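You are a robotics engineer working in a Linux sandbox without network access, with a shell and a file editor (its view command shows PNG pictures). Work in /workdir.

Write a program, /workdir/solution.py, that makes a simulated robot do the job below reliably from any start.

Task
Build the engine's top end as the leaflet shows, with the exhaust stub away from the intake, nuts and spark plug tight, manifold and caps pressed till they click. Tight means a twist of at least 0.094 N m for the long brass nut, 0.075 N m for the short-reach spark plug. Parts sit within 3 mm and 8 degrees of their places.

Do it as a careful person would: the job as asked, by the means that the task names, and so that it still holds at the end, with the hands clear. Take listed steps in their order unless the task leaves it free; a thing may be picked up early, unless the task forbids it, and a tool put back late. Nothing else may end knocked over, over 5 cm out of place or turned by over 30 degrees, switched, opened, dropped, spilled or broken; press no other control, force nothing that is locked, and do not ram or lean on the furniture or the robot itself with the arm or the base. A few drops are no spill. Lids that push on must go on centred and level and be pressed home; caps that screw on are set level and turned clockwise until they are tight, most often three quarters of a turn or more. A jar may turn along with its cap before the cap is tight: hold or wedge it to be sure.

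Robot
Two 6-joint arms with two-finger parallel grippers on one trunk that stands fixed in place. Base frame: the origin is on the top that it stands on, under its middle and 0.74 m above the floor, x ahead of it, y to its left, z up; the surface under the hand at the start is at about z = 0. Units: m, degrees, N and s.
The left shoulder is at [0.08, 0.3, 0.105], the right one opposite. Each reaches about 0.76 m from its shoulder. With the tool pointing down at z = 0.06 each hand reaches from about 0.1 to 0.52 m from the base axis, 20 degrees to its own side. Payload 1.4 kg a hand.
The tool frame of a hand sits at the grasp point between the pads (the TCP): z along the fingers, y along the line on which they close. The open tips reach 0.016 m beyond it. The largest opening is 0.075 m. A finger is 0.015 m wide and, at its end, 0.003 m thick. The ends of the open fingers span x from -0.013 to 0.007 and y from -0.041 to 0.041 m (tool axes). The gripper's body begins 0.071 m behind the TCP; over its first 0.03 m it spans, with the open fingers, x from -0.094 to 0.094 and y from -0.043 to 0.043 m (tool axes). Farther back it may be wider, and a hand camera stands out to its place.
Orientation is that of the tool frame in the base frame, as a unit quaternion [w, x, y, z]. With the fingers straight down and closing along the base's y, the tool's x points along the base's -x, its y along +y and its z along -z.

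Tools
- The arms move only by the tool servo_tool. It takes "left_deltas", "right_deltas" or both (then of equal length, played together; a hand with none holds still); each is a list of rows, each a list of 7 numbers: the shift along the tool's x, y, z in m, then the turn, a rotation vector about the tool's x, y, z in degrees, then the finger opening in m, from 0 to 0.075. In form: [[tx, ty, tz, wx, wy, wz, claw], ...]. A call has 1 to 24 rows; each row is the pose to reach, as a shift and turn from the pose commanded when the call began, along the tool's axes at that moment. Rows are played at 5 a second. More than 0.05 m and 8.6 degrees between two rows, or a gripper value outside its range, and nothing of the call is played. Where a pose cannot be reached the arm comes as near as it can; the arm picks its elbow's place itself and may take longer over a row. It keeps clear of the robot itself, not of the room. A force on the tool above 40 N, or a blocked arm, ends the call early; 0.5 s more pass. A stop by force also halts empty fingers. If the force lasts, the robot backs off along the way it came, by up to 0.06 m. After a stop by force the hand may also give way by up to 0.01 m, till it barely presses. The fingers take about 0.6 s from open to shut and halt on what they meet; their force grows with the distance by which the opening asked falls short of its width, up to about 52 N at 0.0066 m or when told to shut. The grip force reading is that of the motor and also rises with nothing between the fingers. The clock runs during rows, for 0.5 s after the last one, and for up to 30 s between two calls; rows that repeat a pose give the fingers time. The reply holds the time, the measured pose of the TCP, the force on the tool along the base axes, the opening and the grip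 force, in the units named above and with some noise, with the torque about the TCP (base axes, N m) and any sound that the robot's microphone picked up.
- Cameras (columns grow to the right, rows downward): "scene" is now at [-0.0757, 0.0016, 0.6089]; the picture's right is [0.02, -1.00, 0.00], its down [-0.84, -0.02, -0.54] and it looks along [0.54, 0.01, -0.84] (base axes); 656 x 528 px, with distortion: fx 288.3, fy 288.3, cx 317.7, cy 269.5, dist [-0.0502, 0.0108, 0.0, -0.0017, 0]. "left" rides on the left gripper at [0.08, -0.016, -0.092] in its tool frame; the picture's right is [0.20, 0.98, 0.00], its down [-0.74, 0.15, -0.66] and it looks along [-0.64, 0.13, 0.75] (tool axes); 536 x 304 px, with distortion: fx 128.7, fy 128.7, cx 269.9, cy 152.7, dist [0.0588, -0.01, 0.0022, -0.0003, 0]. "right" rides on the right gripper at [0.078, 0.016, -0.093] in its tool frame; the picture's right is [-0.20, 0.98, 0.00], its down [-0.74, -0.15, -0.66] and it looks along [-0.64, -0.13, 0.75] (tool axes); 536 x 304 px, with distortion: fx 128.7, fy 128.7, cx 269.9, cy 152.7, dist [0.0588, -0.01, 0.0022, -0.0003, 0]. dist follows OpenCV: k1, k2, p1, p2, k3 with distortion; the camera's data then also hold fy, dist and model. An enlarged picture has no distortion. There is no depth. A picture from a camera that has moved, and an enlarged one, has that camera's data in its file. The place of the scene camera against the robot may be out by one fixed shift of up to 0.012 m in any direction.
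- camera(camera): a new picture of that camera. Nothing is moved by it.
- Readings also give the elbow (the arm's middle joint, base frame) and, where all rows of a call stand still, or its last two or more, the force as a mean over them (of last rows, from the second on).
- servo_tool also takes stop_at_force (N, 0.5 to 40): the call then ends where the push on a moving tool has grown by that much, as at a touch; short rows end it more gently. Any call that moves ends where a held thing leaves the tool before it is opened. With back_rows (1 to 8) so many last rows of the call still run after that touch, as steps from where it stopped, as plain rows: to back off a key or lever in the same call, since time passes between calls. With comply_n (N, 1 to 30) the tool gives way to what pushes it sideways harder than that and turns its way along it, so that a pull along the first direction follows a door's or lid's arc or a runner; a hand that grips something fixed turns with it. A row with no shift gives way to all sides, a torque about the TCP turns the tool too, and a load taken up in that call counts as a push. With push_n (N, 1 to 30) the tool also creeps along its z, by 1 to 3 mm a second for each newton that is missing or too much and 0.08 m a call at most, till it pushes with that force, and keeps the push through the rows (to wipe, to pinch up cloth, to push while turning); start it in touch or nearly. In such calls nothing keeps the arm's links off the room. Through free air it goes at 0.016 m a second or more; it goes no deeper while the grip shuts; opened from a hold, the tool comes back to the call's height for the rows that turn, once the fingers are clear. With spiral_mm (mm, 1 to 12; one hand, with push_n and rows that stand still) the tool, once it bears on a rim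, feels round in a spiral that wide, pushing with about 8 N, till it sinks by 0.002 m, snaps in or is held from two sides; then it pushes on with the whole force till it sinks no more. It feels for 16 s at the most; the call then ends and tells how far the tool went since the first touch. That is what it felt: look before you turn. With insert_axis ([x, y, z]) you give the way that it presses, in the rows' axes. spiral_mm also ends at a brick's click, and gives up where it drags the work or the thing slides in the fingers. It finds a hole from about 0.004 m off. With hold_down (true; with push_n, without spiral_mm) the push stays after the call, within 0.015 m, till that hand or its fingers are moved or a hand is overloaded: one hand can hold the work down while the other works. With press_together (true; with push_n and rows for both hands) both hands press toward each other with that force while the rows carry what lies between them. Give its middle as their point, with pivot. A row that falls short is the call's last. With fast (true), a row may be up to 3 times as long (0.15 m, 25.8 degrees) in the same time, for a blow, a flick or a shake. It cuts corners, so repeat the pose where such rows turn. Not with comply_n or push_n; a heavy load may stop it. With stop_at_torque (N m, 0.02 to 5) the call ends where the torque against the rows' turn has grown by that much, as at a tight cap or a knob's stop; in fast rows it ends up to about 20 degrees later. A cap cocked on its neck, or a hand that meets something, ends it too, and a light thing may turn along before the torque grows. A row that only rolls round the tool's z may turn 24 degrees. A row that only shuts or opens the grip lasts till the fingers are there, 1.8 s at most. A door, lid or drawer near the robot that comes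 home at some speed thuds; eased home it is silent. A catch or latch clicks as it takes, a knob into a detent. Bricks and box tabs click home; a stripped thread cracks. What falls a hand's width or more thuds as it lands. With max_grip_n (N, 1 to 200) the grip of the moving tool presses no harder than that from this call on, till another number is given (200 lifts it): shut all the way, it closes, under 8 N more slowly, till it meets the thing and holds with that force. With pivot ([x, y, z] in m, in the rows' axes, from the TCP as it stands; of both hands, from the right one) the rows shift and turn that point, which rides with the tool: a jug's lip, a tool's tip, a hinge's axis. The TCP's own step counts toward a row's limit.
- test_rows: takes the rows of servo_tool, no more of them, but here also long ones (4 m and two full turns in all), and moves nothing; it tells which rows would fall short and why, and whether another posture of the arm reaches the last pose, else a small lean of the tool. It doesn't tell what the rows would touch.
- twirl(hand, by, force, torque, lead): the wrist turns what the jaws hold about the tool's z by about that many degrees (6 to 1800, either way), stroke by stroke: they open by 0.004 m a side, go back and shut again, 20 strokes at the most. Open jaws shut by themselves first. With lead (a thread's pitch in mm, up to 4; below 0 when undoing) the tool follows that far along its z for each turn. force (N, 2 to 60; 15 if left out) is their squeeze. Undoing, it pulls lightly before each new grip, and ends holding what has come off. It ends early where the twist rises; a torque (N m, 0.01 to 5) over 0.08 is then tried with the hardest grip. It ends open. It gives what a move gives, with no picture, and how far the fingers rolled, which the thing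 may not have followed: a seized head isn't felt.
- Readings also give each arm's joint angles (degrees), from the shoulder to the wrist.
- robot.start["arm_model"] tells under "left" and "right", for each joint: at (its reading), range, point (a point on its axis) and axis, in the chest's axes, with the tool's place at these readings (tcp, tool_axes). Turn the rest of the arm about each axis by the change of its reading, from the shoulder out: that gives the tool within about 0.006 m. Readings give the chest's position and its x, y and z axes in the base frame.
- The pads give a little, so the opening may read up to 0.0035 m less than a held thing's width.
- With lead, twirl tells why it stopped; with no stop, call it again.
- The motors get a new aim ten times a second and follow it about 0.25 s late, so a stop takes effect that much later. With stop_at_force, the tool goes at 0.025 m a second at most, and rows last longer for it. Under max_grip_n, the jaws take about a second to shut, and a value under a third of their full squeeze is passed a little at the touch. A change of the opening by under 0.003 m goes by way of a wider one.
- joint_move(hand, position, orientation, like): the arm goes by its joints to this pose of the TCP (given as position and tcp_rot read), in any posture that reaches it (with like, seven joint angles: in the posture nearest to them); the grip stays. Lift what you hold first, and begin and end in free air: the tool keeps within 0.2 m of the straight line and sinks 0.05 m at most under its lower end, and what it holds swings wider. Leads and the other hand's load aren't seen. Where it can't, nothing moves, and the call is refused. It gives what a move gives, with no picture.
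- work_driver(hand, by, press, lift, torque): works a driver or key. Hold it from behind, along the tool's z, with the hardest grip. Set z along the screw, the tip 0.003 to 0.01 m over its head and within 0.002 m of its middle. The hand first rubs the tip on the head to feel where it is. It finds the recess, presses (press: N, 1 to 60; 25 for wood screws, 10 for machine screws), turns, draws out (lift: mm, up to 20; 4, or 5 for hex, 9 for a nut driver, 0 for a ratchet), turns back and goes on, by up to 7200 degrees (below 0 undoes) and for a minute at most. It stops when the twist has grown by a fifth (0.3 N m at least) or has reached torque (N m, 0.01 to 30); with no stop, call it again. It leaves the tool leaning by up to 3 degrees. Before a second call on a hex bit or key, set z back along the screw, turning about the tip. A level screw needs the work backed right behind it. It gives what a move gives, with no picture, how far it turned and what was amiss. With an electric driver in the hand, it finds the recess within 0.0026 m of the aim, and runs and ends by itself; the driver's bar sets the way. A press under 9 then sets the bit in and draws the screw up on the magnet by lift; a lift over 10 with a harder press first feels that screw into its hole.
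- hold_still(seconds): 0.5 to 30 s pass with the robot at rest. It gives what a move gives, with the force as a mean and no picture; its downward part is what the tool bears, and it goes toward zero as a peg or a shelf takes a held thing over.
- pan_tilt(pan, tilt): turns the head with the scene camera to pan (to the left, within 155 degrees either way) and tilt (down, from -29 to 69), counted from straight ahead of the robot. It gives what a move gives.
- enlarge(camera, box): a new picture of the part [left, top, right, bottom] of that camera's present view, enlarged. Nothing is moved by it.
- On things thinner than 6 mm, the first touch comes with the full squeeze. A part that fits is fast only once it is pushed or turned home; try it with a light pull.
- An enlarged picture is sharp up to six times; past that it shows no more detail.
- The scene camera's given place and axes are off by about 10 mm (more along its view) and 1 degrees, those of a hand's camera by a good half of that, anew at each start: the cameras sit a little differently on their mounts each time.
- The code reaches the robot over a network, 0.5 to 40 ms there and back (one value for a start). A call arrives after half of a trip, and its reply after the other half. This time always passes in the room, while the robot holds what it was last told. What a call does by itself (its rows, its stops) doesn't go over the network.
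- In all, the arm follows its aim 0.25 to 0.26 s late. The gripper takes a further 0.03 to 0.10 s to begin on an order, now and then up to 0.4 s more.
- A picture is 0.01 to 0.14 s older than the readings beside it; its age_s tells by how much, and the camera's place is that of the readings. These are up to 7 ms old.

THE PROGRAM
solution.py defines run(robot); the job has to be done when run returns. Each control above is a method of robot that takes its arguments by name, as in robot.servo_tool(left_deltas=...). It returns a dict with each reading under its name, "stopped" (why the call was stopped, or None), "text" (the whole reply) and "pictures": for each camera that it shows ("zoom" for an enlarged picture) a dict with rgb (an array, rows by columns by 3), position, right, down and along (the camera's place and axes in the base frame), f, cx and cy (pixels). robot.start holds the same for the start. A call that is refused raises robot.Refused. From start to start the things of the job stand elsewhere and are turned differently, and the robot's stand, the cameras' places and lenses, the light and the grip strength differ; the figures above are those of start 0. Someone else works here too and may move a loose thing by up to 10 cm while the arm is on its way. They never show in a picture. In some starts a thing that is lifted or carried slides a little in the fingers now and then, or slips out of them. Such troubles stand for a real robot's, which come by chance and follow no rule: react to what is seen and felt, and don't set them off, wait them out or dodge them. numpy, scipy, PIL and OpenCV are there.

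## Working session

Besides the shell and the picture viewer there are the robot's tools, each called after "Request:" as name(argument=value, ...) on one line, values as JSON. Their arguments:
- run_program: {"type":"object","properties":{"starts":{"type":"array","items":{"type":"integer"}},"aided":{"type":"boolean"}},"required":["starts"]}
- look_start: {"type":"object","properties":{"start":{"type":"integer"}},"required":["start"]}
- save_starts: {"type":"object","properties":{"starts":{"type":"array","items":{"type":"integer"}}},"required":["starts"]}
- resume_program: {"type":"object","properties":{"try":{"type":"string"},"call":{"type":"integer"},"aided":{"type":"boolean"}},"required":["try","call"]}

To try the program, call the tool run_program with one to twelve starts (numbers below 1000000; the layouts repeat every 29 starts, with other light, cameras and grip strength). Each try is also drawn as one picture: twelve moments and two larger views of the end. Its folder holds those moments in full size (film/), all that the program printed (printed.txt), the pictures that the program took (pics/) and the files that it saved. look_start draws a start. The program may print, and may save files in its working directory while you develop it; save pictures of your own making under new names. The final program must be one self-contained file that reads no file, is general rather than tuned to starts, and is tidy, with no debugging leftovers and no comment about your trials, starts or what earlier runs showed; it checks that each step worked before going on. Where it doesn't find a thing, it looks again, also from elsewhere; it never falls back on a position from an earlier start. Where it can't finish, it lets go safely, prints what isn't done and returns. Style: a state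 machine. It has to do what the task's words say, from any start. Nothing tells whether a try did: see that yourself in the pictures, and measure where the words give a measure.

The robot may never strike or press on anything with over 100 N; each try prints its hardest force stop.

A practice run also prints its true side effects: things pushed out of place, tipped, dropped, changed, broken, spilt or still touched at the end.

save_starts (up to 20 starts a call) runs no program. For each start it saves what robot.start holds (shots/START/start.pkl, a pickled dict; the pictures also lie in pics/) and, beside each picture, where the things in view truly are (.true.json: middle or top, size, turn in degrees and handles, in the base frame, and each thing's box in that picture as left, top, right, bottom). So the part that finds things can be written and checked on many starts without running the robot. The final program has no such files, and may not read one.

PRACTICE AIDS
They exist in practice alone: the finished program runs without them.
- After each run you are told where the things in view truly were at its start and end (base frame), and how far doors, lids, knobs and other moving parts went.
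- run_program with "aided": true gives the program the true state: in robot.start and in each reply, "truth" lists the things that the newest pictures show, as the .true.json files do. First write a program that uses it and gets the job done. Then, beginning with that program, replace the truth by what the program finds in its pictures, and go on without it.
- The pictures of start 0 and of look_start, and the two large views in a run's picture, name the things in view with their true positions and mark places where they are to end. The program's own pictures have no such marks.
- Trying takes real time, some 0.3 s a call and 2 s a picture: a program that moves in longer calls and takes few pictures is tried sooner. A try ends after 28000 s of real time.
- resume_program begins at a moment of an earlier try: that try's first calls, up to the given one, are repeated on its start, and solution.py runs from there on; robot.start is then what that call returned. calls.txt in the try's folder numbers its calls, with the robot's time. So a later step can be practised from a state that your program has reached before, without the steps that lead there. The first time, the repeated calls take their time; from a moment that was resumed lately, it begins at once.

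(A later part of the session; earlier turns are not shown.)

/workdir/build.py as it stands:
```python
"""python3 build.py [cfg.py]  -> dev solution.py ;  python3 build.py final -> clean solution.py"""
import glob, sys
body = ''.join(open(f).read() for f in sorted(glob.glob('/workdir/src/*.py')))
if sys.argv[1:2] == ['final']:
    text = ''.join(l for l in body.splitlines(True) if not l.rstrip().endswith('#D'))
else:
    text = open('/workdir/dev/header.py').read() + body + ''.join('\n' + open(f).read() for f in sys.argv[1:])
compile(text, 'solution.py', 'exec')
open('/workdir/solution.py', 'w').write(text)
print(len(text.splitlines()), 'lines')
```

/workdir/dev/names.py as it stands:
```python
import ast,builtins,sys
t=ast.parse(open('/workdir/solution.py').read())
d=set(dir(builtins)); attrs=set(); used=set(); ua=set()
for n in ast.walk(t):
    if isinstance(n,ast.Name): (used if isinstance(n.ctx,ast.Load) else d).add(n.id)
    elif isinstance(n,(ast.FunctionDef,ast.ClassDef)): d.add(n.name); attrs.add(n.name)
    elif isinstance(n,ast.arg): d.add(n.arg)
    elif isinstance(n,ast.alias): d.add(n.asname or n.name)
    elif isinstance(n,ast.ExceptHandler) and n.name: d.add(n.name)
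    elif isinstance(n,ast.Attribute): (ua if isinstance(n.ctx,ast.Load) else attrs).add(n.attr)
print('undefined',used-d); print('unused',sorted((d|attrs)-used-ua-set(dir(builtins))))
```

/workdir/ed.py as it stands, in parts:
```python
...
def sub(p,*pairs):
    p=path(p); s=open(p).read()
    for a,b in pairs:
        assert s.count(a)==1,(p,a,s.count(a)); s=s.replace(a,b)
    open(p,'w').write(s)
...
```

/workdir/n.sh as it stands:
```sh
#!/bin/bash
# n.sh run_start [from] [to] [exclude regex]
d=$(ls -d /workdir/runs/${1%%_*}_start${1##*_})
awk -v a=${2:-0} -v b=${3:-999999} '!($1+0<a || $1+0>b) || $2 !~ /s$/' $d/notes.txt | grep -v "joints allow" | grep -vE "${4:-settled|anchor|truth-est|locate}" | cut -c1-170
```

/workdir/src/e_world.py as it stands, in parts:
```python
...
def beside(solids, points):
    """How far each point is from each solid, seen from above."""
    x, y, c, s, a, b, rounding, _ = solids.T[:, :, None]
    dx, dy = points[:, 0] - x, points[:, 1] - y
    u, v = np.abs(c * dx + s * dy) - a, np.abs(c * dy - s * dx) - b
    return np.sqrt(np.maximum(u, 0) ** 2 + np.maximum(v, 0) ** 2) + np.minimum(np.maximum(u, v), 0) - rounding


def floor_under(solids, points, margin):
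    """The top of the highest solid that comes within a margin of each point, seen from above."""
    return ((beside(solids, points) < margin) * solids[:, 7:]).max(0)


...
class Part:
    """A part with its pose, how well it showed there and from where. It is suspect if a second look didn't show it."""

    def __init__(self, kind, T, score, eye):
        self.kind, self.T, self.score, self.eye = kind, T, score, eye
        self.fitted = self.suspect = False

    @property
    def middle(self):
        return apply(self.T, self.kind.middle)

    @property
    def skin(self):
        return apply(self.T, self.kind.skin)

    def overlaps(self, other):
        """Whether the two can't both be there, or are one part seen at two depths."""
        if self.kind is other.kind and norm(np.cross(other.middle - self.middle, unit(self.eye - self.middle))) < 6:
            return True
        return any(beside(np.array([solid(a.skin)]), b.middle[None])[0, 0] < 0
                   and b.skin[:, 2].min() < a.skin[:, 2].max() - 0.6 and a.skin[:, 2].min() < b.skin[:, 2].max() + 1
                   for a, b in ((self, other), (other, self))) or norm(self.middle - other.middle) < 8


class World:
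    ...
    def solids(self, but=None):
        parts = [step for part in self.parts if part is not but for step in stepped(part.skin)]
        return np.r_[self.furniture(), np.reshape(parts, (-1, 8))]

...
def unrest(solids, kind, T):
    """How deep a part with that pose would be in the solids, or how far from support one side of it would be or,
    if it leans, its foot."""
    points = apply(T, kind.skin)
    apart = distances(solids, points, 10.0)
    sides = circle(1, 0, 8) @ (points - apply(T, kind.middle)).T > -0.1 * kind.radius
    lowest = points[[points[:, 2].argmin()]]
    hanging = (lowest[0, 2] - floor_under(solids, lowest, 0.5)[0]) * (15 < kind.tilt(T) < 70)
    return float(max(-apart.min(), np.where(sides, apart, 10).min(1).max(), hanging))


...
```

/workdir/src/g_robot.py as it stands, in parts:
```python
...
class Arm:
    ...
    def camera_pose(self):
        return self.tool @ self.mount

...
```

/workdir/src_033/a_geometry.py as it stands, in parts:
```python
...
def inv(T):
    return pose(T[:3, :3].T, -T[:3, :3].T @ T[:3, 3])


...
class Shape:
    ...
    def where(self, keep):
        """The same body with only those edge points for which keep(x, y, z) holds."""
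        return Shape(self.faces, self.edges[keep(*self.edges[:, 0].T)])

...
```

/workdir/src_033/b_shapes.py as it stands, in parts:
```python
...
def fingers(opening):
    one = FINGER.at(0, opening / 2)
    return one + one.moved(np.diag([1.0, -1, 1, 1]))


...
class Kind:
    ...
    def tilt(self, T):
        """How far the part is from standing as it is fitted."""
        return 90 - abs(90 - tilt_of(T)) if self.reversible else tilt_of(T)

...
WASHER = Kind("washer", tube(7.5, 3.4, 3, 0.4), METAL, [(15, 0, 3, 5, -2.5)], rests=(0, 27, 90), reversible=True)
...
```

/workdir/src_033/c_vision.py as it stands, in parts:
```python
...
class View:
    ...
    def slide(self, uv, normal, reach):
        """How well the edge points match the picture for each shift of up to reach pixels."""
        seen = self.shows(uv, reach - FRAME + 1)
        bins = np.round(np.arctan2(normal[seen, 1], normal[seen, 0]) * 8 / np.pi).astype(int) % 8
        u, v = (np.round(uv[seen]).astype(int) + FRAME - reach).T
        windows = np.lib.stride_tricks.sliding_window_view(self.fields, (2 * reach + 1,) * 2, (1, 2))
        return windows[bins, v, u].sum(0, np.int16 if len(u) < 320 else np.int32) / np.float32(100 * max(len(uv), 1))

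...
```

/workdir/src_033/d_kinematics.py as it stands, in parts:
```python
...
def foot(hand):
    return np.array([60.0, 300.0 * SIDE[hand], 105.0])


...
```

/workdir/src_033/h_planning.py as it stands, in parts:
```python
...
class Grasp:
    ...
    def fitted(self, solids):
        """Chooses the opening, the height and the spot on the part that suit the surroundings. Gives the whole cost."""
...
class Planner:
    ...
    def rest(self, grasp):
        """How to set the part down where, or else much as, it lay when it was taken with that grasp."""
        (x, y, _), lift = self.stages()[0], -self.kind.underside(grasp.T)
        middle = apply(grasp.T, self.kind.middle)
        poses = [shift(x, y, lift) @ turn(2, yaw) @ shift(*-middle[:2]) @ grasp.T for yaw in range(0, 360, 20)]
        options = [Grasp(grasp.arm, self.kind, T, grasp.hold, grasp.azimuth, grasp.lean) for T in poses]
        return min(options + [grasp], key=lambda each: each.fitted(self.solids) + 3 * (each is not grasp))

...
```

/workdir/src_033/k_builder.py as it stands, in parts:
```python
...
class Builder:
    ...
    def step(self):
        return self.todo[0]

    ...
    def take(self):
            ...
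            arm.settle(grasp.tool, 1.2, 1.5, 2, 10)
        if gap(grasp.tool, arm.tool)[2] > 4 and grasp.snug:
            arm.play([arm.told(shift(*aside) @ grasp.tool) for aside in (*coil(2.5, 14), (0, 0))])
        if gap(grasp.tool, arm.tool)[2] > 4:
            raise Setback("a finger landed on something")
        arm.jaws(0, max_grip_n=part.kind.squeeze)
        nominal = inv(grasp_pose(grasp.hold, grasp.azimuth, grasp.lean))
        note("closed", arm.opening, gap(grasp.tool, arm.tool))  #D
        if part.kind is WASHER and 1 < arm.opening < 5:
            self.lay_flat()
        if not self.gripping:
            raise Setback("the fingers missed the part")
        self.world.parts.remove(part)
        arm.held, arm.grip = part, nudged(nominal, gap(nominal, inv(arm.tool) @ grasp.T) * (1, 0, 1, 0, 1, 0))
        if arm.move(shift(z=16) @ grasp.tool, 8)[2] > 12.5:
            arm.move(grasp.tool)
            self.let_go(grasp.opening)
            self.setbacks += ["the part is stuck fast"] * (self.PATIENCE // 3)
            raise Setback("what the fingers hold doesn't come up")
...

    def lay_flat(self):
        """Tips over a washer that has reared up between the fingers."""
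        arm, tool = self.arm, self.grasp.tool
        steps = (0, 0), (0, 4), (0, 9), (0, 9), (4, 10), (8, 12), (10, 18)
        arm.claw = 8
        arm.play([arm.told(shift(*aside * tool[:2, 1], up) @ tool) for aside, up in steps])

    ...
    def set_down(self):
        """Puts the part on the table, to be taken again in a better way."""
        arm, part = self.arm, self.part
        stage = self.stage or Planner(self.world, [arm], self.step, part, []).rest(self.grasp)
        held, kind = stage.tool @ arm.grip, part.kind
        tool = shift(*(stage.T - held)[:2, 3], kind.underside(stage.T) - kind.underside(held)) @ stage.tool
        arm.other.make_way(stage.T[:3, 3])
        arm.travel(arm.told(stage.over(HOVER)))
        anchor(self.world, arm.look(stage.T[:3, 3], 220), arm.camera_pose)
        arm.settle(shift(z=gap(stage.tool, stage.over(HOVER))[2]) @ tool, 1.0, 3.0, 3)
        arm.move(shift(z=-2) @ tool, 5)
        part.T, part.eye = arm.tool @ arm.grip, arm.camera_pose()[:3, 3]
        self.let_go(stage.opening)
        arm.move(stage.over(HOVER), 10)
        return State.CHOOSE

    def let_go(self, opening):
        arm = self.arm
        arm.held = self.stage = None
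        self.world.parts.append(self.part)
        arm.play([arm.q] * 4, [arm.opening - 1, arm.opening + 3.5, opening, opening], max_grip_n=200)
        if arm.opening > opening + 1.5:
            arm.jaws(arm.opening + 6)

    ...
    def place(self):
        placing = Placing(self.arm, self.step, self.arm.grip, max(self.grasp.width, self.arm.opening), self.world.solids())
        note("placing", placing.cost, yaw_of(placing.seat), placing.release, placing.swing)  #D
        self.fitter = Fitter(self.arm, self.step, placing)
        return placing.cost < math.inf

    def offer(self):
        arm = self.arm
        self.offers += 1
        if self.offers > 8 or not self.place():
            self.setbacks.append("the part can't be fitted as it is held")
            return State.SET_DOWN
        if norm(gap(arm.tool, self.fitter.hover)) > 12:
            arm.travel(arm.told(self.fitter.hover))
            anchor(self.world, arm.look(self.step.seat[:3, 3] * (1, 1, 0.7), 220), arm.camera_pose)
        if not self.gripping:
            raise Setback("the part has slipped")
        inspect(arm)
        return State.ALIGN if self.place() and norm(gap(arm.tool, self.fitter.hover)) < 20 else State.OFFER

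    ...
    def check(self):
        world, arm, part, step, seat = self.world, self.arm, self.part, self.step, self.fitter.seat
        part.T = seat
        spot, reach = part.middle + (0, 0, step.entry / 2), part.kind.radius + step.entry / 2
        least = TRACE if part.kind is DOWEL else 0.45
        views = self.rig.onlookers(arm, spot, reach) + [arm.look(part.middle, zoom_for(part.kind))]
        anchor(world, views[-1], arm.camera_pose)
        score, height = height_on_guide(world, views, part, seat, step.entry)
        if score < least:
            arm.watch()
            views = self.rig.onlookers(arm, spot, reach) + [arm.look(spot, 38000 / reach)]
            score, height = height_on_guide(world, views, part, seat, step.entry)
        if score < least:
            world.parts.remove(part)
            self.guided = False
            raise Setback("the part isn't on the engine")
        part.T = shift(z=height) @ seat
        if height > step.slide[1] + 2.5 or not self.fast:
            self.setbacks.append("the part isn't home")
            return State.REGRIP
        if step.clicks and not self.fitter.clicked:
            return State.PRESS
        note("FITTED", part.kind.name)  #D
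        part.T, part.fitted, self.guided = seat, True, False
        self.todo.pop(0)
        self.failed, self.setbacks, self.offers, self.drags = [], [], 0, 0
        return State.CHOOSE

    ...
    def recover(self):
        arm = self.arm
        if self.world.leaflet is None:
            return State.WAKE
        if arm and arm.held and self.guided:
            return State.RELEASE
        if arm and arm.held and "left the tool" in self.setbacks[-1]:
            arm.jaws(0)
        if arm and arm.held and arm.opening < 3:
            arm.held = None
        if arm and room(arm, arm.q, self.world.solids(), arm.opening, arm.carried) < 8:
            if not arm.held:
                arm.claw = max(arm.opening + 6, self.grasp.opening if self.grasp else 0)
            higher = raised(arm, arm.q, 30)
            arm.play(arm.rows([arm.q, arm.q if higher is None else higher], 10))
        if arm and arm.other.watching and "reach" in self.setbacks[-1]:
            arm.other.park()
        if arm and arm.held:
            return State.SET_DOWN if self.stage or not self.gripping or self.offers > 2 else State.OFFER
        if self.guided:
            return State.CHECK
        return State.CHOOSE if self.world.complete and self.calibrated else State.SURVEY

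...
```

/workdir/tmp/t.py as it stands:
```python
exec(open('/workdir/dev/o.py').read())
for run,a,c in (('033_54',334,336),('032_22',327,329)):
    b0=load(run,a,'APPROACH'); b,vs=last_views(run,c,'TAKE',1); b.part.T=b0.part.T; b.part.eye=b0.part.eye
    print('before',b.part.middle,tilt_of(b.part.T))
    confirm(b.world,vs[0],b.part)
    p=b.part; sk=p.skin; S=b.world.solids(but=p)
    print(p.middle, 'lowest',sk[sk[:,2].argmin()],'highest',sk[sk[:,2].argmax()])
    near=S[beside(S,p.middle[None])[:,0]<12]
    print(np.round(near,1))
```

```bash
cd /workdir && PYTHONPATH=. python3 - <<'EOF'
from ed import *
sub('e',('''    """How deep a part with that pose would be in the solids, or how far from support one side of it would be or,
    if it leans, its foot."""
''','''    """How deep a part with that pose would be in the solids, or how far from support one side of it would be.
    A thin part that leans needs a floor under its foot and something higher to lean on."""
'''),('''    lowest = points[[points[:, 2].argmin()]]
    hanging = (lowest[0, 2] - floor_under(solids, lowest, 0.5)[0]) * (15 < kind.tilt(T) < 70)
    return float(max(-apart.min(), np.where(sides, apart, 10).min(1).max(), hanging))
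''','''    lacks = [-apart.min(), np.where(sides, apart, 10).min(1).max()]
    if kind.height < 4 and 15 < kind.tilt(T) < 70:
        lowest = points[[points[:, 2].argmin()]]
        floor = floor_under(solids, lowest, 0.5)[0]
        lacks += [lowest[0, 2] - floor, beside(solids[solids[:, 7] > floor + 1.5], points).min()]
    return float(max(lacks))
'''))
EOF
python3 tmp/t.py 2>&1 | grep refind; sed -n '/^class Hold/,$p' src/b_shapes.py | head -150
```

```text
336 0s refind washer 0.67 [0.09 -0.61 0.16] z 17.15 tilt 0.08 unrest 0.16
329 0s refind washer 0.86 [-1.39 -1.24 2.11] z 9.97 tilt 35.45 unrest 1.38
```

```bash
cd /workdir && ./n.sh 033_54 372 520 "anchor|settled|placing" | cut -c1-180 | head -90
```

```text
376 476s inspect 0.47 [0.00 0.17 0.68] [-5.55 -2.35 14.4 0.17 -10.1 0.09]
376 476s == ALIGN washer
379 479s == ENTER washer
380 481s peck [-1.12 -0.26 6.34 0.44 0.55 0.06] sunk 5.66
383 483s tug 14.86 [-1.41 -0.51 8.41 -0.37 0.33 -0.23]
384 484s == OFFER washer
387 484s inspect 0.40 [0.00 0.11 0.63] [-8.18 -2.07 11.5 -0.02 0.66 -0.01]
387 484s == ALIGN washer
390 487s == ENTER washer
391 488s peck [0.18 0.65 5.35 0.42 0.02 -0.10] sunk 6.65
394 491s tug 16.19 [1.98 0.07 6.10 -0.33 -0.15 0.01]
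395 492s == OFFER washer
395 492s SETBACK the part has slipped
395 492s == RECOVER washer
395 492s == SURVEY washer
410 502s found washer 0.38 [-53.3 57.8 12.4] -47.13 25.99
410 502s == SEARCH washer
413 513s looked 1 535
413 513s refind washer 0.29 [0.37 0.66 -0.25] z 7.64 tilt 26.35 unrest 2.70
413 513s found washer 0.43 [-53.3 57.8 12.4] -47.13 25.99
413 513s == SEARCH washer
419 526s looked 3 367
419 526s found washer 0.43 [-53.3 57.8 12.4] -47.13 25.99
419 526s == SEARCH washer
424 537s looked 3 205
424 537s found washer 0.43 [-53.3 57.8 12.4] -47.13 25.99
424 537s == SEARCH washer
427 547s looked 1 139
427 547s found washer 0.43 [-53.3 57.8 12.4] -47.13 25.99
427 547s == SEARCH washer
430 551s looked 2 96
430 551s found washer 0.43 [-53.3 57.8 12.4] -47.13 25.99
430 551s == SEARCH washer
434 561s looked 2 61
434 561s found washer 0.43 [-53.3 57.8 12.4] -47.13 25.99
434 561s == SEARCH washer
437 565s looked 2 42
437 565s found washer 0.43 [-53.3 57.8 12.4] -47.13 25.99
437 565s == SEARCH washer
440 569s looked 2 35
440 569s found washer 0.43 [-53.3 57.8 12.4] -47.13 25.99
440 569s == SEARCH washer
443 579s looked 1 29
443 579s found washer 0.43 [-53.3 57.8 12.4] -47.13 25.99
443 579s == SEARCH washer
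445 585s looked 1 26
445 585s found washer 0.43 [-53.3 57.8 12.4] -47.13 25.99
445 585s == SEARCH washer
449 592s looked 2 24
449 592s found washer 0.43 [-53.3 57.8 12.4] -47.13 25.99
449 592s == SEARCH washer
449 592s looked 0 0
449 592s found washer 0.43 [-53.3 57.8 12.4] -47.13 25.99
449 592s == SEARCH washer
449 592s == CHOOSE washer
449 592s plan 13.50 right 55 spare 14 shallow 0 slide -2 lift 2.6 bite 1.0 tips 2.2 False [-53.3 57.8 12.4] None
449 592s == APPROACH washer
452 607s refind washer 0.37 [1.51 -0.62 -1.30] z 6.32 tilt 29.15 unrest 3.57
454 609s refind washer 0.35 [1.60 -0.96 -0.64] z 7.09 tilt 28.03 unrest 2.89
454 609s SETBACK the part isn't where it was seen
454 609s == RECOVER washer
454 609s == SURVEY washer
468 616s == SEARCH washer
472 625s looked 3 369
472 625s == SEARCH washer
477 635s looked 3 208
477 635s == SEARCH washer
480 645s looked 1 142
480 645s == SEARCH washer
483 649s looked 2 98
483 649s == SEARCH washer
487 658s looked 2 58
487 658s == SEARCH washer
491 663s looked 3 40
491 663s == SEARCH washer
493 667s looked 1 34
493 667s == SEARCH washer
496 677s looked 1 28
496 677s == SEARCH washer
498 683s looked 1 25
498 683s == SEARCH washer
501 692s looked 1 24
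501 692s == SEARCH washer
501 692s looked 0 0
501 692s == SEARCH washer
501 692s == CHOOSE washer
501 692s == SEARCH washer
508 699s looked 6 2601
508 699s == SEARCH washer
515 708s looked 6 2176
```

```bash
cd /workdir && PYTHONPATH=. python3 - <<'EOF'
from ed import *
sub('k',
('''        if part.kind is WASHER and 1 < arm.opening < 5:
            self.lay_flat()
''','''        if self.reared:
            self.lay_flat(grasp.tool)
'''),
('''    def lay_flat(self):
        """Tips over a washer that has reared up between the fingers."""
        arm, tool = self.arm, self.grasp.tool
        steps = (0, 0), (0, 4), (0, 9), (0, 9), (4, 10), (8, 12), (10, 18)
''','''    @property
    def reared(self):
        """Whether the fingers hold a washer on edge, by its faces."""
        return self.part.kind is WASHER and 1 < self.arm.opening < 5

    def lay_flat(self, tool):
        """Tips over a washer that stands between the fingers."""
        arm, steps = self.arm, ((0, 0), (0, 4), (0, 9), (0, 9), (4, 10), (8, 12), (10, 18))
'''),
('''        held, kind = stage.tool @ arm.grip, part.kind
''','''        held, kind = stage.T if self.reared else stage.tool @ arm.grip, part.kind
'''),
('''        part.T, part.eye = arm.tool @ arm.grip, arm.camera_pose()[:3, 3]
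        self.let_go(stage.opening)
''','''        part.T, part.eye = arm.tool @ inv(stage.tool) @ held, arm.camera_pose()[:3, 3]
        if self.reared:
            self.lay_flat(tool)
        self.let_go(stage.opening)
'''),
('''        if self.offers > 8 or not self.place():''','''        if self.offers > 6 or not self.place():'''),
('''        if height > step.slide[1] + 2.5 or not self.fast:
''','''        by_sight = not (step.thread or step.clicks) and (part.kind.height < 4 or len(self.setbacks) > 5)
        if height > step.slide[1] + 2.5 or not (self.fast or by_sight):
'''),
('''arm.held and arm.opening < 3:''','''arm.held and arm.opening < 1:'''))
sub('h',
('''        """How to set the part down where, or else much as, it lay when it was taken with that grasp."""''',
 '''        """How to set the part down much as it lay when it was taken with that grasp: a washer in the open, another
        part rather where it was."""'''),
('''        return min(options + [grasp], key=lambda each: each.fitted(self.solids) + 3 * (each is not grasp))''',
 '''        reluctance = 10 if self.kind is WASHER else -3
        return min(options + [grasp], key=lambda each: each.fitted(self.solids) + reluctance * (each is grasp))'''))
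EOF
grep -h "closed" runs/03[023]*/notes.txt | awk '{print $4}' | sort -n | head -12 | tr '\n' ' '; sed -n '/^class Kind/,$p' src/b_shapes.py | tail -120
```

```text
0.00 2.80 7.60 7.70 7.70 7.70 7.70 7.70 7.70 7.70 7.80 7.80         """The pose in which the part lies on a level with its middle over (x, y)."""
        if (yaw, tilt) not in self._rests:
            T = turn(2, yaw) @ turn(1, tilt) @ turn(2, 30 if self.period == 60 else 0) @ shift(*-self.middle)
            self._rests[yaw, tilt] = shift(z=-self.underside(T)) @ T
        return shift(x, y, level) @ self._rests[yaw, tilt]

    def tilt(self, T):
        """How far the part is from standing as it is fitted."""
        return 90 - abs(90 - tilt_of(T)) if self.reversible else tilt_of(T)

    def underside(self, T):
        return float(apply(T, self.corners)[:, 2].min())


def tube(outer, inner, height, bevel):
    return lathe([(inner, 0), (outer - bevel, 0), (outer, bevel), (outer, height - bevel), (outer - bevel, height),
                  (inner, height), (inner, 0)], 24, 1.2)


def cup(outer, inner, height):
    return lathe([(0, height - 2), (inner, height - 2), (inner, 0), (outer, 0), (outer, height - 1),
                  (outer - 1, height), (0, height)], 32, 2).where(lambda x, y, z: (z < 1) | (np.hypot(x, y) > inner + 0.2))


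def stud_holes(radius, z):
    return sum(rim(circle(radius, z, 16)).at(y, x) for x, y in STUDS)


def gasket(bore, hole):
    return block(78, 58, 0, 1, 7) + rim(circle(bore, 1, 48)) + stud_holes(hole, 1)


STUB = lathe([(9.5, 39), (9.5, 54), (0, 54)], step=1).moved(shift(z=21) @ turn(1, 90))


def cylinder():
    holes = rim(circle(17, 0, 48)) + stud_holes(5.1, 0)
    return (block(78, 58, 0, 56, 7).where(lambda x, y, z: (z < 0.1) | (z > 55.9)) + STUB
            + holes.at(z=56) + holes.moved(turn(0, 180)))


def head():
    bosses = sum(lathe([(7.8, 7), (7.8, 23.6), (3.5, 23.6), (3.5, 7)], 16).at(y, x) for x, y in STUDS)
    bosses += lathe([(13.2, 7), (13.2, 23.8), (7.2, 23.8), (7.2, 7)], 32)
    fins = sum(block(76, 1.6, 7, 22.4, step=8).at(0, 7.1 * k) for k in (-1.5, -0.5, 0.5, 1.5))
    return block(78, 58, 0, 7, 7) + (bosses + fins).where(lambda x, y, z: z > 22.3) + stud_holes(3.5, 0).moved(turn(0, 180))


def plug():
    return (lathe([(0, 0), (5.5, 0), (6.1, 0.7), (6.1, 11.2), (9.5, 11.2), (9.5, 20.3)], step=2)
            + prism(circle(12.1, 20.3, 6), 29.8, 2).moved(turn(2, 30))
            + lathe([(5.8, 29.8), (5.1, 59), (4.2, 60.3), (2.5, 60.3), (2.5, 68), (0, 68)], 16, 2))


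def reed():
    wedge = loft([oblong(0, 0, 0), oblong(2.4, 22.3, 0), oblong(16.5, 22.3, 20)], 1)
    petal = rim(oblong(14.8, 18.5, 0), 1.5).moved(shift(4.4, 0, 8.2) @ turn(1, 109.4))
    wedge += petal + petal.moved(turn(2, 180))
    return wedge + lathe([(0, 20), (16, 20), (16, 22.7), (11, 22.7), (11, 35), (8.1, 35), (8.1, 22.7)], 32, 2)


def manifold():
    return lathe([(11.5, 17), (18.2, 11), (18.2, 0), (22, 0), (22, 13), (13.6, 19.5), (13.6, 34), (11.5, 34),
                  (11.5, 17)], 32).where(lambda x, y, z: (z < 0.1) | (z > 33.9) | (np.hypot(x, y) > np.interp(z, (11, 19.5), (21, 13))))


def nut():
    hole = rim(circle(3.2, 0, 16))
    return prism(circle(7.5, 0, 6), 18, 1.2).moved(turn(2, 30)) + hole.at(z=18) + hole.moved(turn(0, 180))


METAL, BLACK = ((-0.7, -0.4, -0.6), (3, 0.0, -0.05)), ((-4, -0.5, -0.6), (-0.25, 0.0, -0.05))
DOWEL = Kind("dowel", tube(4.85, 3.4, 19, 0.5), BLACK, [(9.7, 0, 19, 11)], rests=(0, 90), reversible=True)
BASE_GASKET = Kind("base gasket", gasket(18.3, 5.2), ((-1, -1.2, -0.3), (1, -0.35, 0.3)), [(58, 0, 1, 6, 22)], 180,
                   rests=(0, 11), reversible=True, squeeze=25)
CYLINDER = Kind("cylinder", cylinder(), METAL, [(58, 0, 56, 20)], 360, 180, rests=(0, -90, 180), mass=0.42)
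HEAD_GASKET = Kind("head gasket", gasket(17.2, 3.4), ((-1.5, -0.3, -0.5), (2, 0.8, 1)), [(58, 0, 1, 6)], 180,
                   rests=(0, 11), reversible=True, squeeze=25)
HEAD = Kind("head", head(), BLACK, [(58, 0, 7, 7)], 180, rests=(0, 90, 180), mass=0.15)
WASHER = Kind("washer", tube(7.5, 3.4, 3, 0.4), METAL, [(15, 0, 3, 5, -2.5)], rests=(0, 27, 90), reversible=True)
NUT = Kind("nut", nut(), ((-1.5, -0.2, 0.2), (1, 0.4, 1.5)), [(13, 0, 18, 12)], 60, 30, rests=(0, 90), reversible=True)
PLUG = Kind("spark plug", plug(), METAL, [(21, 20.3, 29.8, 12), (10.5, 44, 59, 10, 0, 10)], 60, 30,
            rests=(0, 82, 98), mass=0.05)
SUPPRESSOR = Kind("suppressor cap", cup(10, 6.5, 43), ((-1.5, 0.2, 0.15), (1, 1.1, 1.5)), [(20, 0, 43, 18)],
                  rests=(0, 90, 180))
REED = Kind("reed valve", reed(), ((-1.5, -0.4, -0.6), METAL[1]), [(21, 22.7, 35, 9), (32, 20, 22.7, 6.5, 0, 1)],
            180, 0, rests=(0, 54, 112, 180))
MANIFOLD = Kind("manifold", manifold(), BLACK, [(27.2, 19.5, 34, 12), (44, 0, 13, 11, 0, 1)], rests=(0, 90, 112, 180))
DUST_CAP = Kind("red cap", cup(17.5, 14, 11.5), ((-1.5, 0.55, -0.5), (1, 2, 0.25)), [(35, 0, 11.5, 9)],
                rests=(0, 90, 180))


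Thread = collections.namedtuple("Thread", "depth pitch tight")
Thread.__doc__ = """How far over its seat a thread takes, its pitch and the twist (N m) at which it is tight."""


class Step:
    """A part's place on the engine, the height at which its underside first meets its guide, and either its thread
    or the least, the best and the most that it is left to slide down by itself. A part that clicks home is pressed on
    its top with the fingertips so far apart. Below the safe height it can't fall off."""

    def __init__(self, kind, place, entry, thread=None, slide=(0, 0, 0), tips=None, yaw=90):
        self.kind, self.seat, self.entry = kind, shift(*place) @ turn(2, yaw), entry - place[2]
        self.thread, self.slide, self.tips, self.clicks = thread, slide, tips, tips is not None
        self.safe = 9 if kind is REED else min(self.entry - 6, slide[2] + 20)


STEPS = [*(Step(DOWEL, (x, y, 79.5), STUD_TOP, slide=(0, 3, 45)) for x, y in STUDS[:2]),
         Step(BASE_GASKET, (0, 0, DECK), STUD_TOP, slide=(7, 11, 35)),
         Step(CYLINDER, (0, 0, 85), STUD_TOP),
         Step(HEAD_GASKET, (0, 0, 141), STUD_TOP, slide=(7, 11, 15)),
         Step(HEAD, (0, 0, 142), STUD_TOP, slide=(0, 0, 4)),
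         *(Step(WASHER, (x, y, 166), STUD_TOP, slide=(2, 2, 6)) for x, y in STUDS),
         *(Step(NUT, (x, y, 169), STUD_TOP, Thread(6.0, 1.0, 0.094)) for x, y in STUDS),
         Step(PLUG, (0, 0, 154.8), 166, Thread(5.2, 1.25, 0.075)),
         Step(SUPPRESSOR, (0, 0, 184.5), 222.8, slide=(3, 3, 11), tips=0),
         Step(REED, (0, INTAKE_Y, 59.5), INTAKE_TOP, slide=(0, 0, 8), yaw=0),
         Step(MANIFOLD, (0, INTAKE_Y, 74.2), 94.5, slide=(2, 2, 6), tips=20),
         Step(DUST_CAP, (0, INTAKE_Y, 99.3), 108, slide=(3, 3, 3), tips=0)]
KINDS = (CYLINDER, HEAD, BASE_GASKET, HEAD_GASKET, MANIFOLD, DUST_CAP, SUPPRESSOR, PLUG, REED, NUT, WASHER, DOWEL)
```

```bash
cd /workdir && cat dev/full.py && python3 build.py dev/full.py && python3 dev/names.py && python3 -c "import solution" && rm -rf src_034 && cp -r src src_034 && ls STOP 2>/dev/null
```

```text
def run(robot):
    b = Builder(robot); DEV.limit = 4800
    try:
        b.work(State.WAKE)
    except Exception: note(traceback.format_exc()); print(traceback.format_exc()[-200:])
2798 lines
undefined set()
unused ['__add__', '__init__', '__radd__', 'align', 'approach', 'check', 'choose', 'drag', 'extra', 'finish', 'io', 'marks', 'offer', 'peer', 'persistent_id', 'persistent_load', 'regrip', 'restore', 'screw', 'survey', 'tag', 'take', 'wake']
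```

Request:
run_program(starts=[78,83,40,47,29,37,42,61])

```text
start 78: the program ran to its end; ended at 2328 s after 1178 calls; force stops 0; side effects: none; picture: runs/034_start78/film.png
truly, at the start (base frame, m): hollow dowel middle [0.32, -0.417, 0.01], turned 175.0 degrees; hollow dowel middle [0.179, -0.056, 0.01], turned 134.0 degrees; green base gasket middle [0.257, 0.23, 0.018], turned -90.0 degrees; finned cylinder middle [0.436, 0.046, 0.028], turned -126.0 degrees; copper head gasket middle [0.288, 0.327, 0.016], turned -97.0 degrees; cylinder head middle [0.433, 0.317, 0.012], turned -118.0 degrees; thick head washer middle [0.345, 0.357, 0.019], turned -90.0 degrees; thick head washer middle [0.345, 0.309, 0.019], turned -90.0 degrees; thick head washer middle [0.329, 0.249, 0.011], turned -91.0 degrees; thick head washer middle [0.333, 0.213, 0.011], turned -92.0 degrees; reed valve middle [0.455, -0.096, 0.018], turned 76.0 degrees; long brass nut middle [0.312, 0.113, 0.017], turned 34.0 degrees; long brass nut middle [0.339, -0.273, 0.018], turned -162.0 degrees; long brass nut middle [0.449, -0.175, 0.009], turned -122.0 degrees; long brass nut middle [0.476, -0.287, 0.009], turned 69.0 degrees; short-reach spark plug middle [0.37, -0.326, 0.043], turned 154.0 degrees
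truly, at the end (base frame, m): finned cylinder middle [0.31, 0.062, 0.113], turned -90.0 degrees; copper head gasket middle [0.311, 0.055, 0.142], turned 90.0 degrees; cylinder head middle [0.31, 0.055, 0.154], turned 90.0 degrees; thick head washer middle [0.33, 0.029, 0.168], turned 134.0 degrees; thick head washer middle [0.291, 0.081, 0.168], turned -98.0 degrees; thick head washer middle [0.33, 0.082, 0.168], turned -66.0 degrees; thick head washer middle [0.29, 0.029, 0.168], turned 159.0 degrees; reed valve middle [0.31, -0.027, 0.078], turned 90.0 degrees; long brass nut middle [0.33, 0.029, 0.178], turned 89.0 degrees; long brass nut middle [0.29, 0.029, 0.178], turned 127.0 degrees; long brass nut middle [0.29, 0.081, 0.178], turned -111.0 degrees; long brass nut middle [0.33, 0.081, 0.178], turned 124.0 degrees; short-reach spark plug middle [0.31, 0.055, 0.188], turned -93.0 degrees; orange suppressor cap middle [0.31, 0.055, 0.206], turned 81.0 degrees; intake manifold middle [0.315, -0.026, 0.098], turned 44.0 degrees; red dust cap middle [0.578, -0.244, 0.006], turned 31.0 degrees
Not done (the part is nowhere to be seen): manifold, red cap

start 83: the program ran to its end; ended at 1547 s after 862 calls; force stops 0; side effects: none; picture: runs/034_start83/film.png
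truly, at the start (base frame, m): hollow dowel middle [0.501, -0.358, 0.01], turned -11.0 degrees; hollow dowel middle [0.245, -0.217, 0.019], turned 126.0 degrees; green base gasket middle [0.257, 0.18, 0.018], turned -90.0 degrees; finned cylinder middle [0.431, 0.201, 0.028], turned 107.0 degrees; copper head gasket middle [0.287, 0.286, 0.018], turned -95.0 degrees; cylinder head middle [0.433, 0.069, 0.012], turned 141.0 degrees; thick head washer middle [0.345, 0.307, 0.019], turned -90.0 degrees; thick head washer middle [0.345, 0.259, 0.019], turned -90.0 degrees; thick head washer middle [0.345, 0.211, 0.019], turned -90.0 degrees; thick head washer middle [0.345, 0.163, 0.019], turned -90.0 degrees; reed valve middle [0.36, -0.135, 0.011], turned 167.0 degrees; long brass nut middle [0.268, -0.256, 0.018], turned 35.0 degrees; long brass nut middle [0.436, -0.211, 0.009], turned 154.0 degrees; long brass nut middle [0.251, -0.402, 0.007], turned 177.0 degrees; short-reach spark plug middle [0.189, -0.229, 0.034], turned -111.0 degrees; orange suppressor cap middle [0.156, -0.051, 0.022], turned 151.0 degrees
truly, at the end (base frame, m): green base gasket middle [0.31, 0.005, 0.085], turned -90.0 degrees; finned cylinder middle [0.31, 0.012, 0.113], turned -89.0 degrees; copper head gasket middle [0.31, 0.005, 0.142], turned 90.0 degrees; cylinder head middle [0.31, 0.005, 0.154], turned 90.0 degrees; thick head washer middle [0.291, 0.031, 0.168], turned 135.0 degrees; thick head washer middle [0.33, 0.031, 0.168], turned -46.0 degrees; thick head washer middle [0.33, -0.021, 0.168], turned -59.0 degrees; thick head washer middle [0.29, -0.021, 0.168], turned -56.0 degrees; long brass nut middle [0.29, 0.031, 0.178], turned 5.0 degrees; long brass nut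 middle [0.33, -0.021, 0.178], turned 171.0 degrees; long brass nut middle [0.33, 0.031, 0.178], turned -103.0 degrees; long brass nut middle [0.29, -0.021, 0.178], turned -57.0 degrees; short-reach spark plug middle [0.31, 0.005, 0.188], turned -45.0 degrees; orange suppressor cap middle [0.31, 0.005, 0.207], turned -176.0 degrees; intake manifold middle [0.31, -0.077, 0.091], turned -51.0 degrees; red dust cap middle [0.31, -0.077, 0.105], turned -86.0 degrees

start 40: the program ran to its end; ended at 1527 s after 818 calls; force stops 0; side effects: none; picture: runs/034_start40/film.png
truly, at the start (base frame, m): hollow dowel middle [0.21, 0.114, 0.01], turned 129.0 degrees; hollow dowel middle [0.341, -0.27, 0.019], turned 29.0 degrees; green base gasket middle [0.257, 0.23, 0.018], turned -90.0 degrees; finned cylinder middle [0.389, 0.436, 0.028], turned 8.0 degrees; copper head gasket middle [0.284, 0.333, 0.018], turned -86.0 degrees; cylinder head middle [0.523, 0.38, 0.012], turned 65.0 degrees; thick head washer middle [0.345, 0.357, 0.019], turned -90.0 degrees; thick head washer middle [0.345, 0.309, 0.019], turned -90.0 degrees; thick head washer middle [0.332, 0.25, 0.011], turned -86.0 degrees; thick head washer middle [0.345, 0.213, 0.019], turned -90.0 degrees; reed valve middle [0.37, -0.059, 0.026], turned 36.0 degrees; long brass nut middle [0.198, 0.021, 0.009], turned -107.0 degrees; long brass nut middle [0.448, -0.25, 0.009], turned 82.0 degrees; long brass nut middle [0.162, -0.12, 0.009], turned 167.0 degrees; short-reach spark plug middle [0.423, 0.02, 0.034], turned 82.0 degrees; orange suppressor cap middle [0.427, -0.032, 0.022], turned 78.0 degrees
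truly, at the end (base frame, m): green base gasket middle [0.31, 0.054, 0.085], turned -91.0 degrees; finned cylinder middle [0.31, 0.062, 0.113], turned -90.0 degrees; copper head gasket middle [0.31, 0.055, 0.142], turned 90.0 degrees; cylinder head middle [0.31, 0.055, 0.154], turned -91.0 degrees; thick head washer middle [0.291, 0.081, 0.168], turned 152.0 degrees; thick head washer middle [0.331, 0.081, 0.168], turned 20.0 degrees; thick head washer middle [0.29, 0.03, 0.168], turned -127.0 degrees; thick head washer middle [0.331, 0.029, 0.168], turned -45.0 degrees; long brass nut middle [0.29, 0.029, 0.178], turned -104.0 degrees; long brass nut middle [0.33, 0.029, 0.178], turned -100.0 degrees; long brass nut middle [0.33, 0.081, 0.178], turned 118.0 degrees; long brass nut middle [0.29, 0.081, 0.178], turned -158.0 degrees; short-reach spark plug middle [0.31, 0.055, 0.188], turned 106.0 degrees; orange suppressor cap middle [0.31, 0.055, 0.206], turned 122.0 degrees; intake manifold middle [0.31, -0.027, 0.091], turned 75.0 degrees; red dust cap middle [0.31, -0.027, 0.105], turned 25.0 degrees

start 47: the program ran to its end; ended at 1555 s after 846 calls; force stops 0; side effects: none; picture: runs/034_start47/film.png
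truly, at the start (base frame, m): hollow dowel middle [0.434, -0.299, 0.01], turned -85.0 degrees; hollow dowel middle [0.148, -0.292, 0.01], turned -168.0 degrees; green base gasket middle [0.268, 0.14, 0.018], turned -88.0 degrees; finned cylinder middle [0.456, 0.009, 0.028], turned -41.0 degrees; copper head gasket middle [0.269, 0.236, 0.018], turned -93.0 degrees; cylinder head middle [0.51, 0.335, 0.012], turned -146.0 degrees; thick head washer middle [0.331, 0.258, 0.011], turned -91.0 degrees; thick head washer middle [0.345, 0.225, 0.019], turned -91.0 degrees; thick head washer middle [0.329, 0.157, 0.011], turned -91.0 degrees; thick head washer middle [0.331, 0.122, 0.011], turned -89.0 degrees; reed valve middle [0.459, -0.091, 0.018], turned -87.0 degrees; long brass nut middle [0.506, -0.132, 0.009], turned -21.0 degrees; long brass nut middle [0.489, -0.189, 0.009], turned -49.0 degrees; long brass nut middle [0.413, -0.123, 0.009], turned 5.0 degrees; long brass nut middle [0.446, -0.214, 0.009], turned -103.0 degrees; short-reach spark plug middle [0.268, -0.09, 0.042], turned 53.0 degrees
truly, at the end (base frame, m): finned cylinder middle [0.31, -0.038, 0.113], turned -90.0 degrees; copper head gasket middle [0.311, -0.045, 0.142], turned -90.0 degrees; cylinder head middle [0.31, -0.045, 0.154], turned 89.0 degrees; thick head washer middle [0.331, -0.019, 0.168], turned -157.0 degrees; thick head washer middle [0.33, -0.071, 0.168], turned -52.0 degrees; thick head washer middle [0.29, -0.019, 0.168], turned -115.0 degrees; thick head washer middle [0.29, -0.07, 0.168], turned -126.0 degrees; long brass nut middle [0.33, -0.019, 0.178], turned -10.0 degrees; long brass nut middle [0.29, -0.071, 0.178], turned -76.0 degrees; long brass nut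 middle [0.33, -0.071, 0.178], turned 2.0 degrees; long brass nut middle [0.29, -0.019, 0.178], turned -131.0 degrees; short-reach spark plug middle [0.31, -0.045, 0.188], turned 70.0 degrees; orange suppressor cap middle [0.31, -0.045, 0.206], turned 174.0 degrees; intake manifold middle [0.31, -0.127, 0.091], turned 72.0 degrees; red dust cap middle [0.31, -0.127, 0.105], turned -161.0 degrees; sprocket drum middle [0.39, 0.56, 0.024], turned -90.0 degrees

start 29: the program ran to its end; ended at 1465 s after 809 calls; force stops 0; side effects: none; picture: runs/034_start29/film.png
truly, at the start (base frame, m): hollow dowel middle [0.487, -0.166, 0.01], turned 64.0 degrees; hollow dowel middle [0.28, -0.385, 0.019], turned -111.0 degrees; green base gasket middle [0.269, 0.19, 0.018], turned -86.0 degrees; finned cylinder middle [0.425, 0.123, 0.028], turned 174.0 degrees; copper head gasket middle [0.258, 0.29, 0.018], turned -90.0 degrees; cylinder head middle [0.393, 0.413, 0.012], turned -84.0 degrees; thick head washer middle [0.333, 0.321, 0.014], turned -89.0 degrees; thick head washer middle [0.344, 0.258, 0.019], turned -90.0 degrees; thick head washer middle [0.345, 0.211, 0.019], turned -90.0 degrees; thick head washer middle [0.329, 0.158, 0.011], turned -91.0 degrees; reed valve middle [0.305, -0.263, 0.027], turned 134.0 degrees; long brass nut middle [0.428, -0.113, 0.009], turned -100.0 degrees; long brass nut middle [0.352, -0.438, 0.009], turned -122.0 degrees; long brass nut middle [0.521, -0.385, 0.009], turned -32.0 degrees; long brass nut middle [0.357, -0.056, 0.017], turned 15.0 degrees; short-reach spark plug middle [0.446, -0.077, 0.034], turned 176.0 degrees
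truly, at the end (base frame, m): green base gasket middle [0.31, 0.004, 0.085], turned -90.0 degrees; finned cylinder middle [0.31, 0.012, 0.113], turned -90.0 degrees; copper head gasket middle [0.311, 0.005, 0.142], turned -90.0 degrees; cylinder head middle [0.311, 0.005, 0.154], turned 90.0 degrees; thick head washer middle [0.29, -0.021, 0.168], turned 83.0 degrees; thick head washer middle [0.331, -0.021, 0.168], turned -57.0 degrees; thick head washer middle [0.291, 0.031, 0.168], turned -48.0 degrees; thick head washer middle [0.33, 0.031, 0.168], turned -114.0 degrees; long brass nut middle [0.29, 0.031, 0.178], turned -106.0 degrees; long brass nut middle [0.33, -0.021, 0.178], turned -62.0 degrees; long brass nut middle [0.33, 0.031, 0.178], turned -9.0 degrees; long brass nut middle [0.29, -0.021, 0.178], turned -7.0 degrees; short-reach spark plug middle [0.311, 0.005, 0.188], turned 134.0 degrees; orange suppressor cap middle [0.311, 0.005, 0.206], turned -67.0 degrees; intake manifold middle [0.31, -0.077, 0.091], turned -125.0 degrees; red dust cap middle [0.31, -0.077, 0.105], turned 112.0 degrees

start 37: the program ran to its end; ended at 2166 s after 1138 calls; force stops 1, the hardest at 40 N; side effects: none; picture: runs/034_start37/film.png
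truly, at the start (base frame, m): hollow dowel middle [0.498, -0.169, 0.01], turned 168.0 degrees; hollow dowel middle [0.294, -0.332, 0.019], turned -117.0 degrees; green base gasket middle [0.257, 0.137, 0.018], turned -92.0 degrees; finned cylinder middle [0.44, 0.123, 0.028], turned 163.0 degrees; copper head gasket middle [0.258, 0.24, 0.018], turned -90.0 degrees; cylinder head middle [0.09, 0.13, 0.012], turned -120.0 degrees; thick head washer middle [0.331, 0.268, 0.011], turned -86.0 degrees; thick head washer middle [0.33, 0.198, 0.011], turned -84.0 degrees; thick head washer middle [0.311, 0.15, 0.011], turned -87.0 degrees; thick head washer middle [0.345, 0.113, 0.019], turned -90.0 degrees; reed valve middle [0.268, -0.486, 0.018], turned -77.0 degrees; long brass nut middle [0.408, -0.064, 0.009], turned 30.0 degrees; long brass nut middle [0.629, -0.369, 0.009], turned 75.0 degrees; long brass nut middle [0.449, -0.307, 0.009], turned 19.0 degrees; long brass nut middle [0.22, -0.16, 0.009], turned 141.0 degrees; short-reach spark plug middle [0.488, -0.341, 0.034], turned -173.0 degrees
truly, at the end (base frame, m): hollow dowel middle [0.29, -0.019, 0.089], turned -127.0 degrees; finned cylinder middle [0.31, -0.038, 0.113], turned -90.0 degrees; copper head gasket middle [0.31, -0.045, 0.142], turned -90.0 degrees; cylinder head middle [0.31, -0.045, 0.154], turned -91.0 degrees; thick head washer middle [0.29, -0.07, 0.168], turned -110.0 degrees; thick head washer middle [0.33, -0.019, 0.168], turned -114.0 degrees; thick head washer middle [0.291, -0.019, 0.168], turned -115.0 degrees; thick head washer middle [0.33, -0.071, 0.168], turned -63.0 degrees; long brass nut middle [0.29, -0.071, 0.178], turned -67.0 degrees; long brass nut middle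 [0.33, -0.019, 0.178], turned 113.0 degrees; long brass nut middle [0.33, -0.071, 0.178], turned 55.0 degrees; long brass nut middle [0.29, -0.019, 0.178], turned 176.0 degrees; short-reach spark plug middle [0.31, -0.045, 0.188], turned -105.0 degrees; orange suppressor cap middle [0.31, -0.045, 0.206], turned -128.0 degrees; intake manifold middle [0.31, -0.127, 0.091], turned 52.0 degrees; red dust cap middle [0.31, -0.127, 0.105], turned 6.0 degrees

start 42: the program ran to its end; ended at 1329 s after 745 calls; force stops 0; side effects: none; picture: runs/034_start42/film.png
truly, at the start (base frame, m): hollow dowel middle [0.296, -0.328, 0.019], turned 82.0 degrees; hollow dowel middle [0.143, -0.092, 0.01], turned -159.0 degrees; green base gasket middle [0.257, 0.13, 0.018], turned -90.0 degrees; finned cylinder middle [0.468, 0.312, 0.028], turned -24.0 degrees; copper head gasket middle [0.259, 0.238, 0.018], turned -87.0 degrees; cylinder head middle [0.42, 0.084, 0.012], turned -151.0 degrees; thick head washer middle [0.332, 0.256, 0.011], turned -84.0 degrees; thick head washer middle [0.313, 0.148, 0.011], turned -93.0 degrees; thick head washer middle [0.345, 0.161, 0.019], turned -90.0 degrees; thick head washer middle [0.345, 0.113, 0.019], turned -90.0 degrees; reed valve middle [0.439, -0.197, 0.018], turned -154.0 degrees; long brass nut middle [0.194, -0.116, 0.009], turned -153.0 degrees; long brass nut middle [0.363, -0.321, 0.018], turned 12.0 degrees; long brass nut middle [0.31, -0.47, 0.009], turned -174.0 degrees; short-reach spark plug middle [0.204, -0.047, 0.034], turned 177.0 degrees; orange suppressor cap middle [0.158, -0.227, 0.022], turned 26.0 degrees
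truly, at the end (base frame, m): finned cylinder middle [0.31, -0.038, 0.113], turned -90.0 degrees; cylinder head middle [0.31, -0.045, 0.154], turned -91.0 degrees; thick head washer middle [0.29, -0.07, 0.168], turned -127.0 degrees; thick head washer middle [0.331, -0.019, 0.168], turned -125.0 degrees; thick head washer middle [0.291, -0.019, 0.168], turned -60.0 degrees; thick head washer middle [0.331, -0.071, 0.168], turned -64.0 degrees; long brass nut middle [0.29, -0.071, 0.178], turned 54.0 degrees; long brass nut middle [0.33, -0.019, 0.178], turned 170.0 degrees; long brass nut middle [0.29, -0.019, 0.178], turned 80.0 degrees; long brass nut middle [0.33, -0.071, 0.178], turned -122.0 degrees; short-reach spark plug middle [0.31, -0.045, 0.188], turned 135.0 degrees; orange suppressor cap middle [0.31, -0.045, 0.206], turned -54.0 degrees; intake manifold middle [0.31, -0.127, 0.091], turned 21.0 degrees; red dust cap middle [0.31, -0.127, 0.105], turned -93.0 degrees; sprocket drum middle [0.39, 0.56, 0.024], turned -90.0 degrees; top end leaflet middle [0.603, -0.066, 0.133], turned -84.0 degrees

start 61: the program ran to its end; ended at 1657 s after 927 calls; force stops 0; side effects: none; picture: runs/034_start61/film.png
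truly, at the start (base frame, m): hollow dowel middle [0.42, -0.215, 0.01], turned -136.0 degrees; hollow dowel middle [0.335, -0.146, 0.019], turned 105.0 degrees; green base gasket middle [0.257, 0.28, 0.018], turned -90.0 degrees; finned cylinder middle [0.437, 0.494, 0.028], turned 109.0 degrees; copper head gasket middle [0.258, 0.39, 0.018], turned -90.0 degrees; cylinder head middle [0.421, 0.178, 0.012], turned 53.0 degrees; thick head washer middle [0.346, 0.407, 0.019], turned -91.0 degrees; thick head washer middle [0.315, 0.36, 0.011], turned -91.0 degrees; thick head washer middle [0.316, 0.327, 0.011], turned -89.0 degrees; thick head washer middle [0.33, 0.289, 0.011], turned -88.0 degrees; reed valve middle [0.23, -0.053, 0.011], turned -179.0 degrees; long brass nut middle [0.464, -0.26, 0.009], turned -158.0 degrees; long brass nut middle [0.091, -0.158, 0.009], turned 13.0 degrees; long brass nut middle [0.184, 0.187, 0.009], turned -110.0 degrees; short-reach spark plug middle [0.412, -0.081, 0.034], turned -69.0 degrees; orange suppressor cap middle [0.087, -0.079, 0.022], turned 60.0 degrees
truly, at the end (base frame, m): finned cylinder middle [0.31, 0.112, 0.113], turned -90.0 degrees; copper head gasket middle [0.31, 0.105, 0.142], turned -90.0 degrees; cylinder head middle [0.31, 0.105, 0.154], turned 90.0 degrees; thick head washer middle [0.33, 0.079, 0.168], turned 152.0 degrees; thick head washer middle [0.29, 0.131, 0.168], turned -144.0 degrees; thick head washer middle [0.33, 0.131, 0.168], turned -143.0 degrees; thick head washer middle [0.29, 0.08, 0.168], turned -158.0 degrees; long brass nut middle [0.29, 0.131, 0.178], turned -98.0 degrees; long brass nut middle [0.33, 0.131, 0.178], turned 97.0 degrees; long brass nut middle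 [0.29, 0.079, 0.178], turned 7.0 degrees; long brass nut middle [0.33, 0.079, 0.178], turned 161.0 degrees; short-reach spark plug middle [0.31, 0.105, 0.188], turned -3.0 degrees; orange suppressor cap middle [0.31, 0.105, 0.206], turned 126.0 degrees; intake manifold middle [0.31, 0.023, 0.091], turned -107.0 degrees; red dust cap middle [0.31, 0.023, 0.105], turned 1.0 degrees; top end leaflet middle [0.607, 0.129, 0.133], turned -88.0 degrees
```

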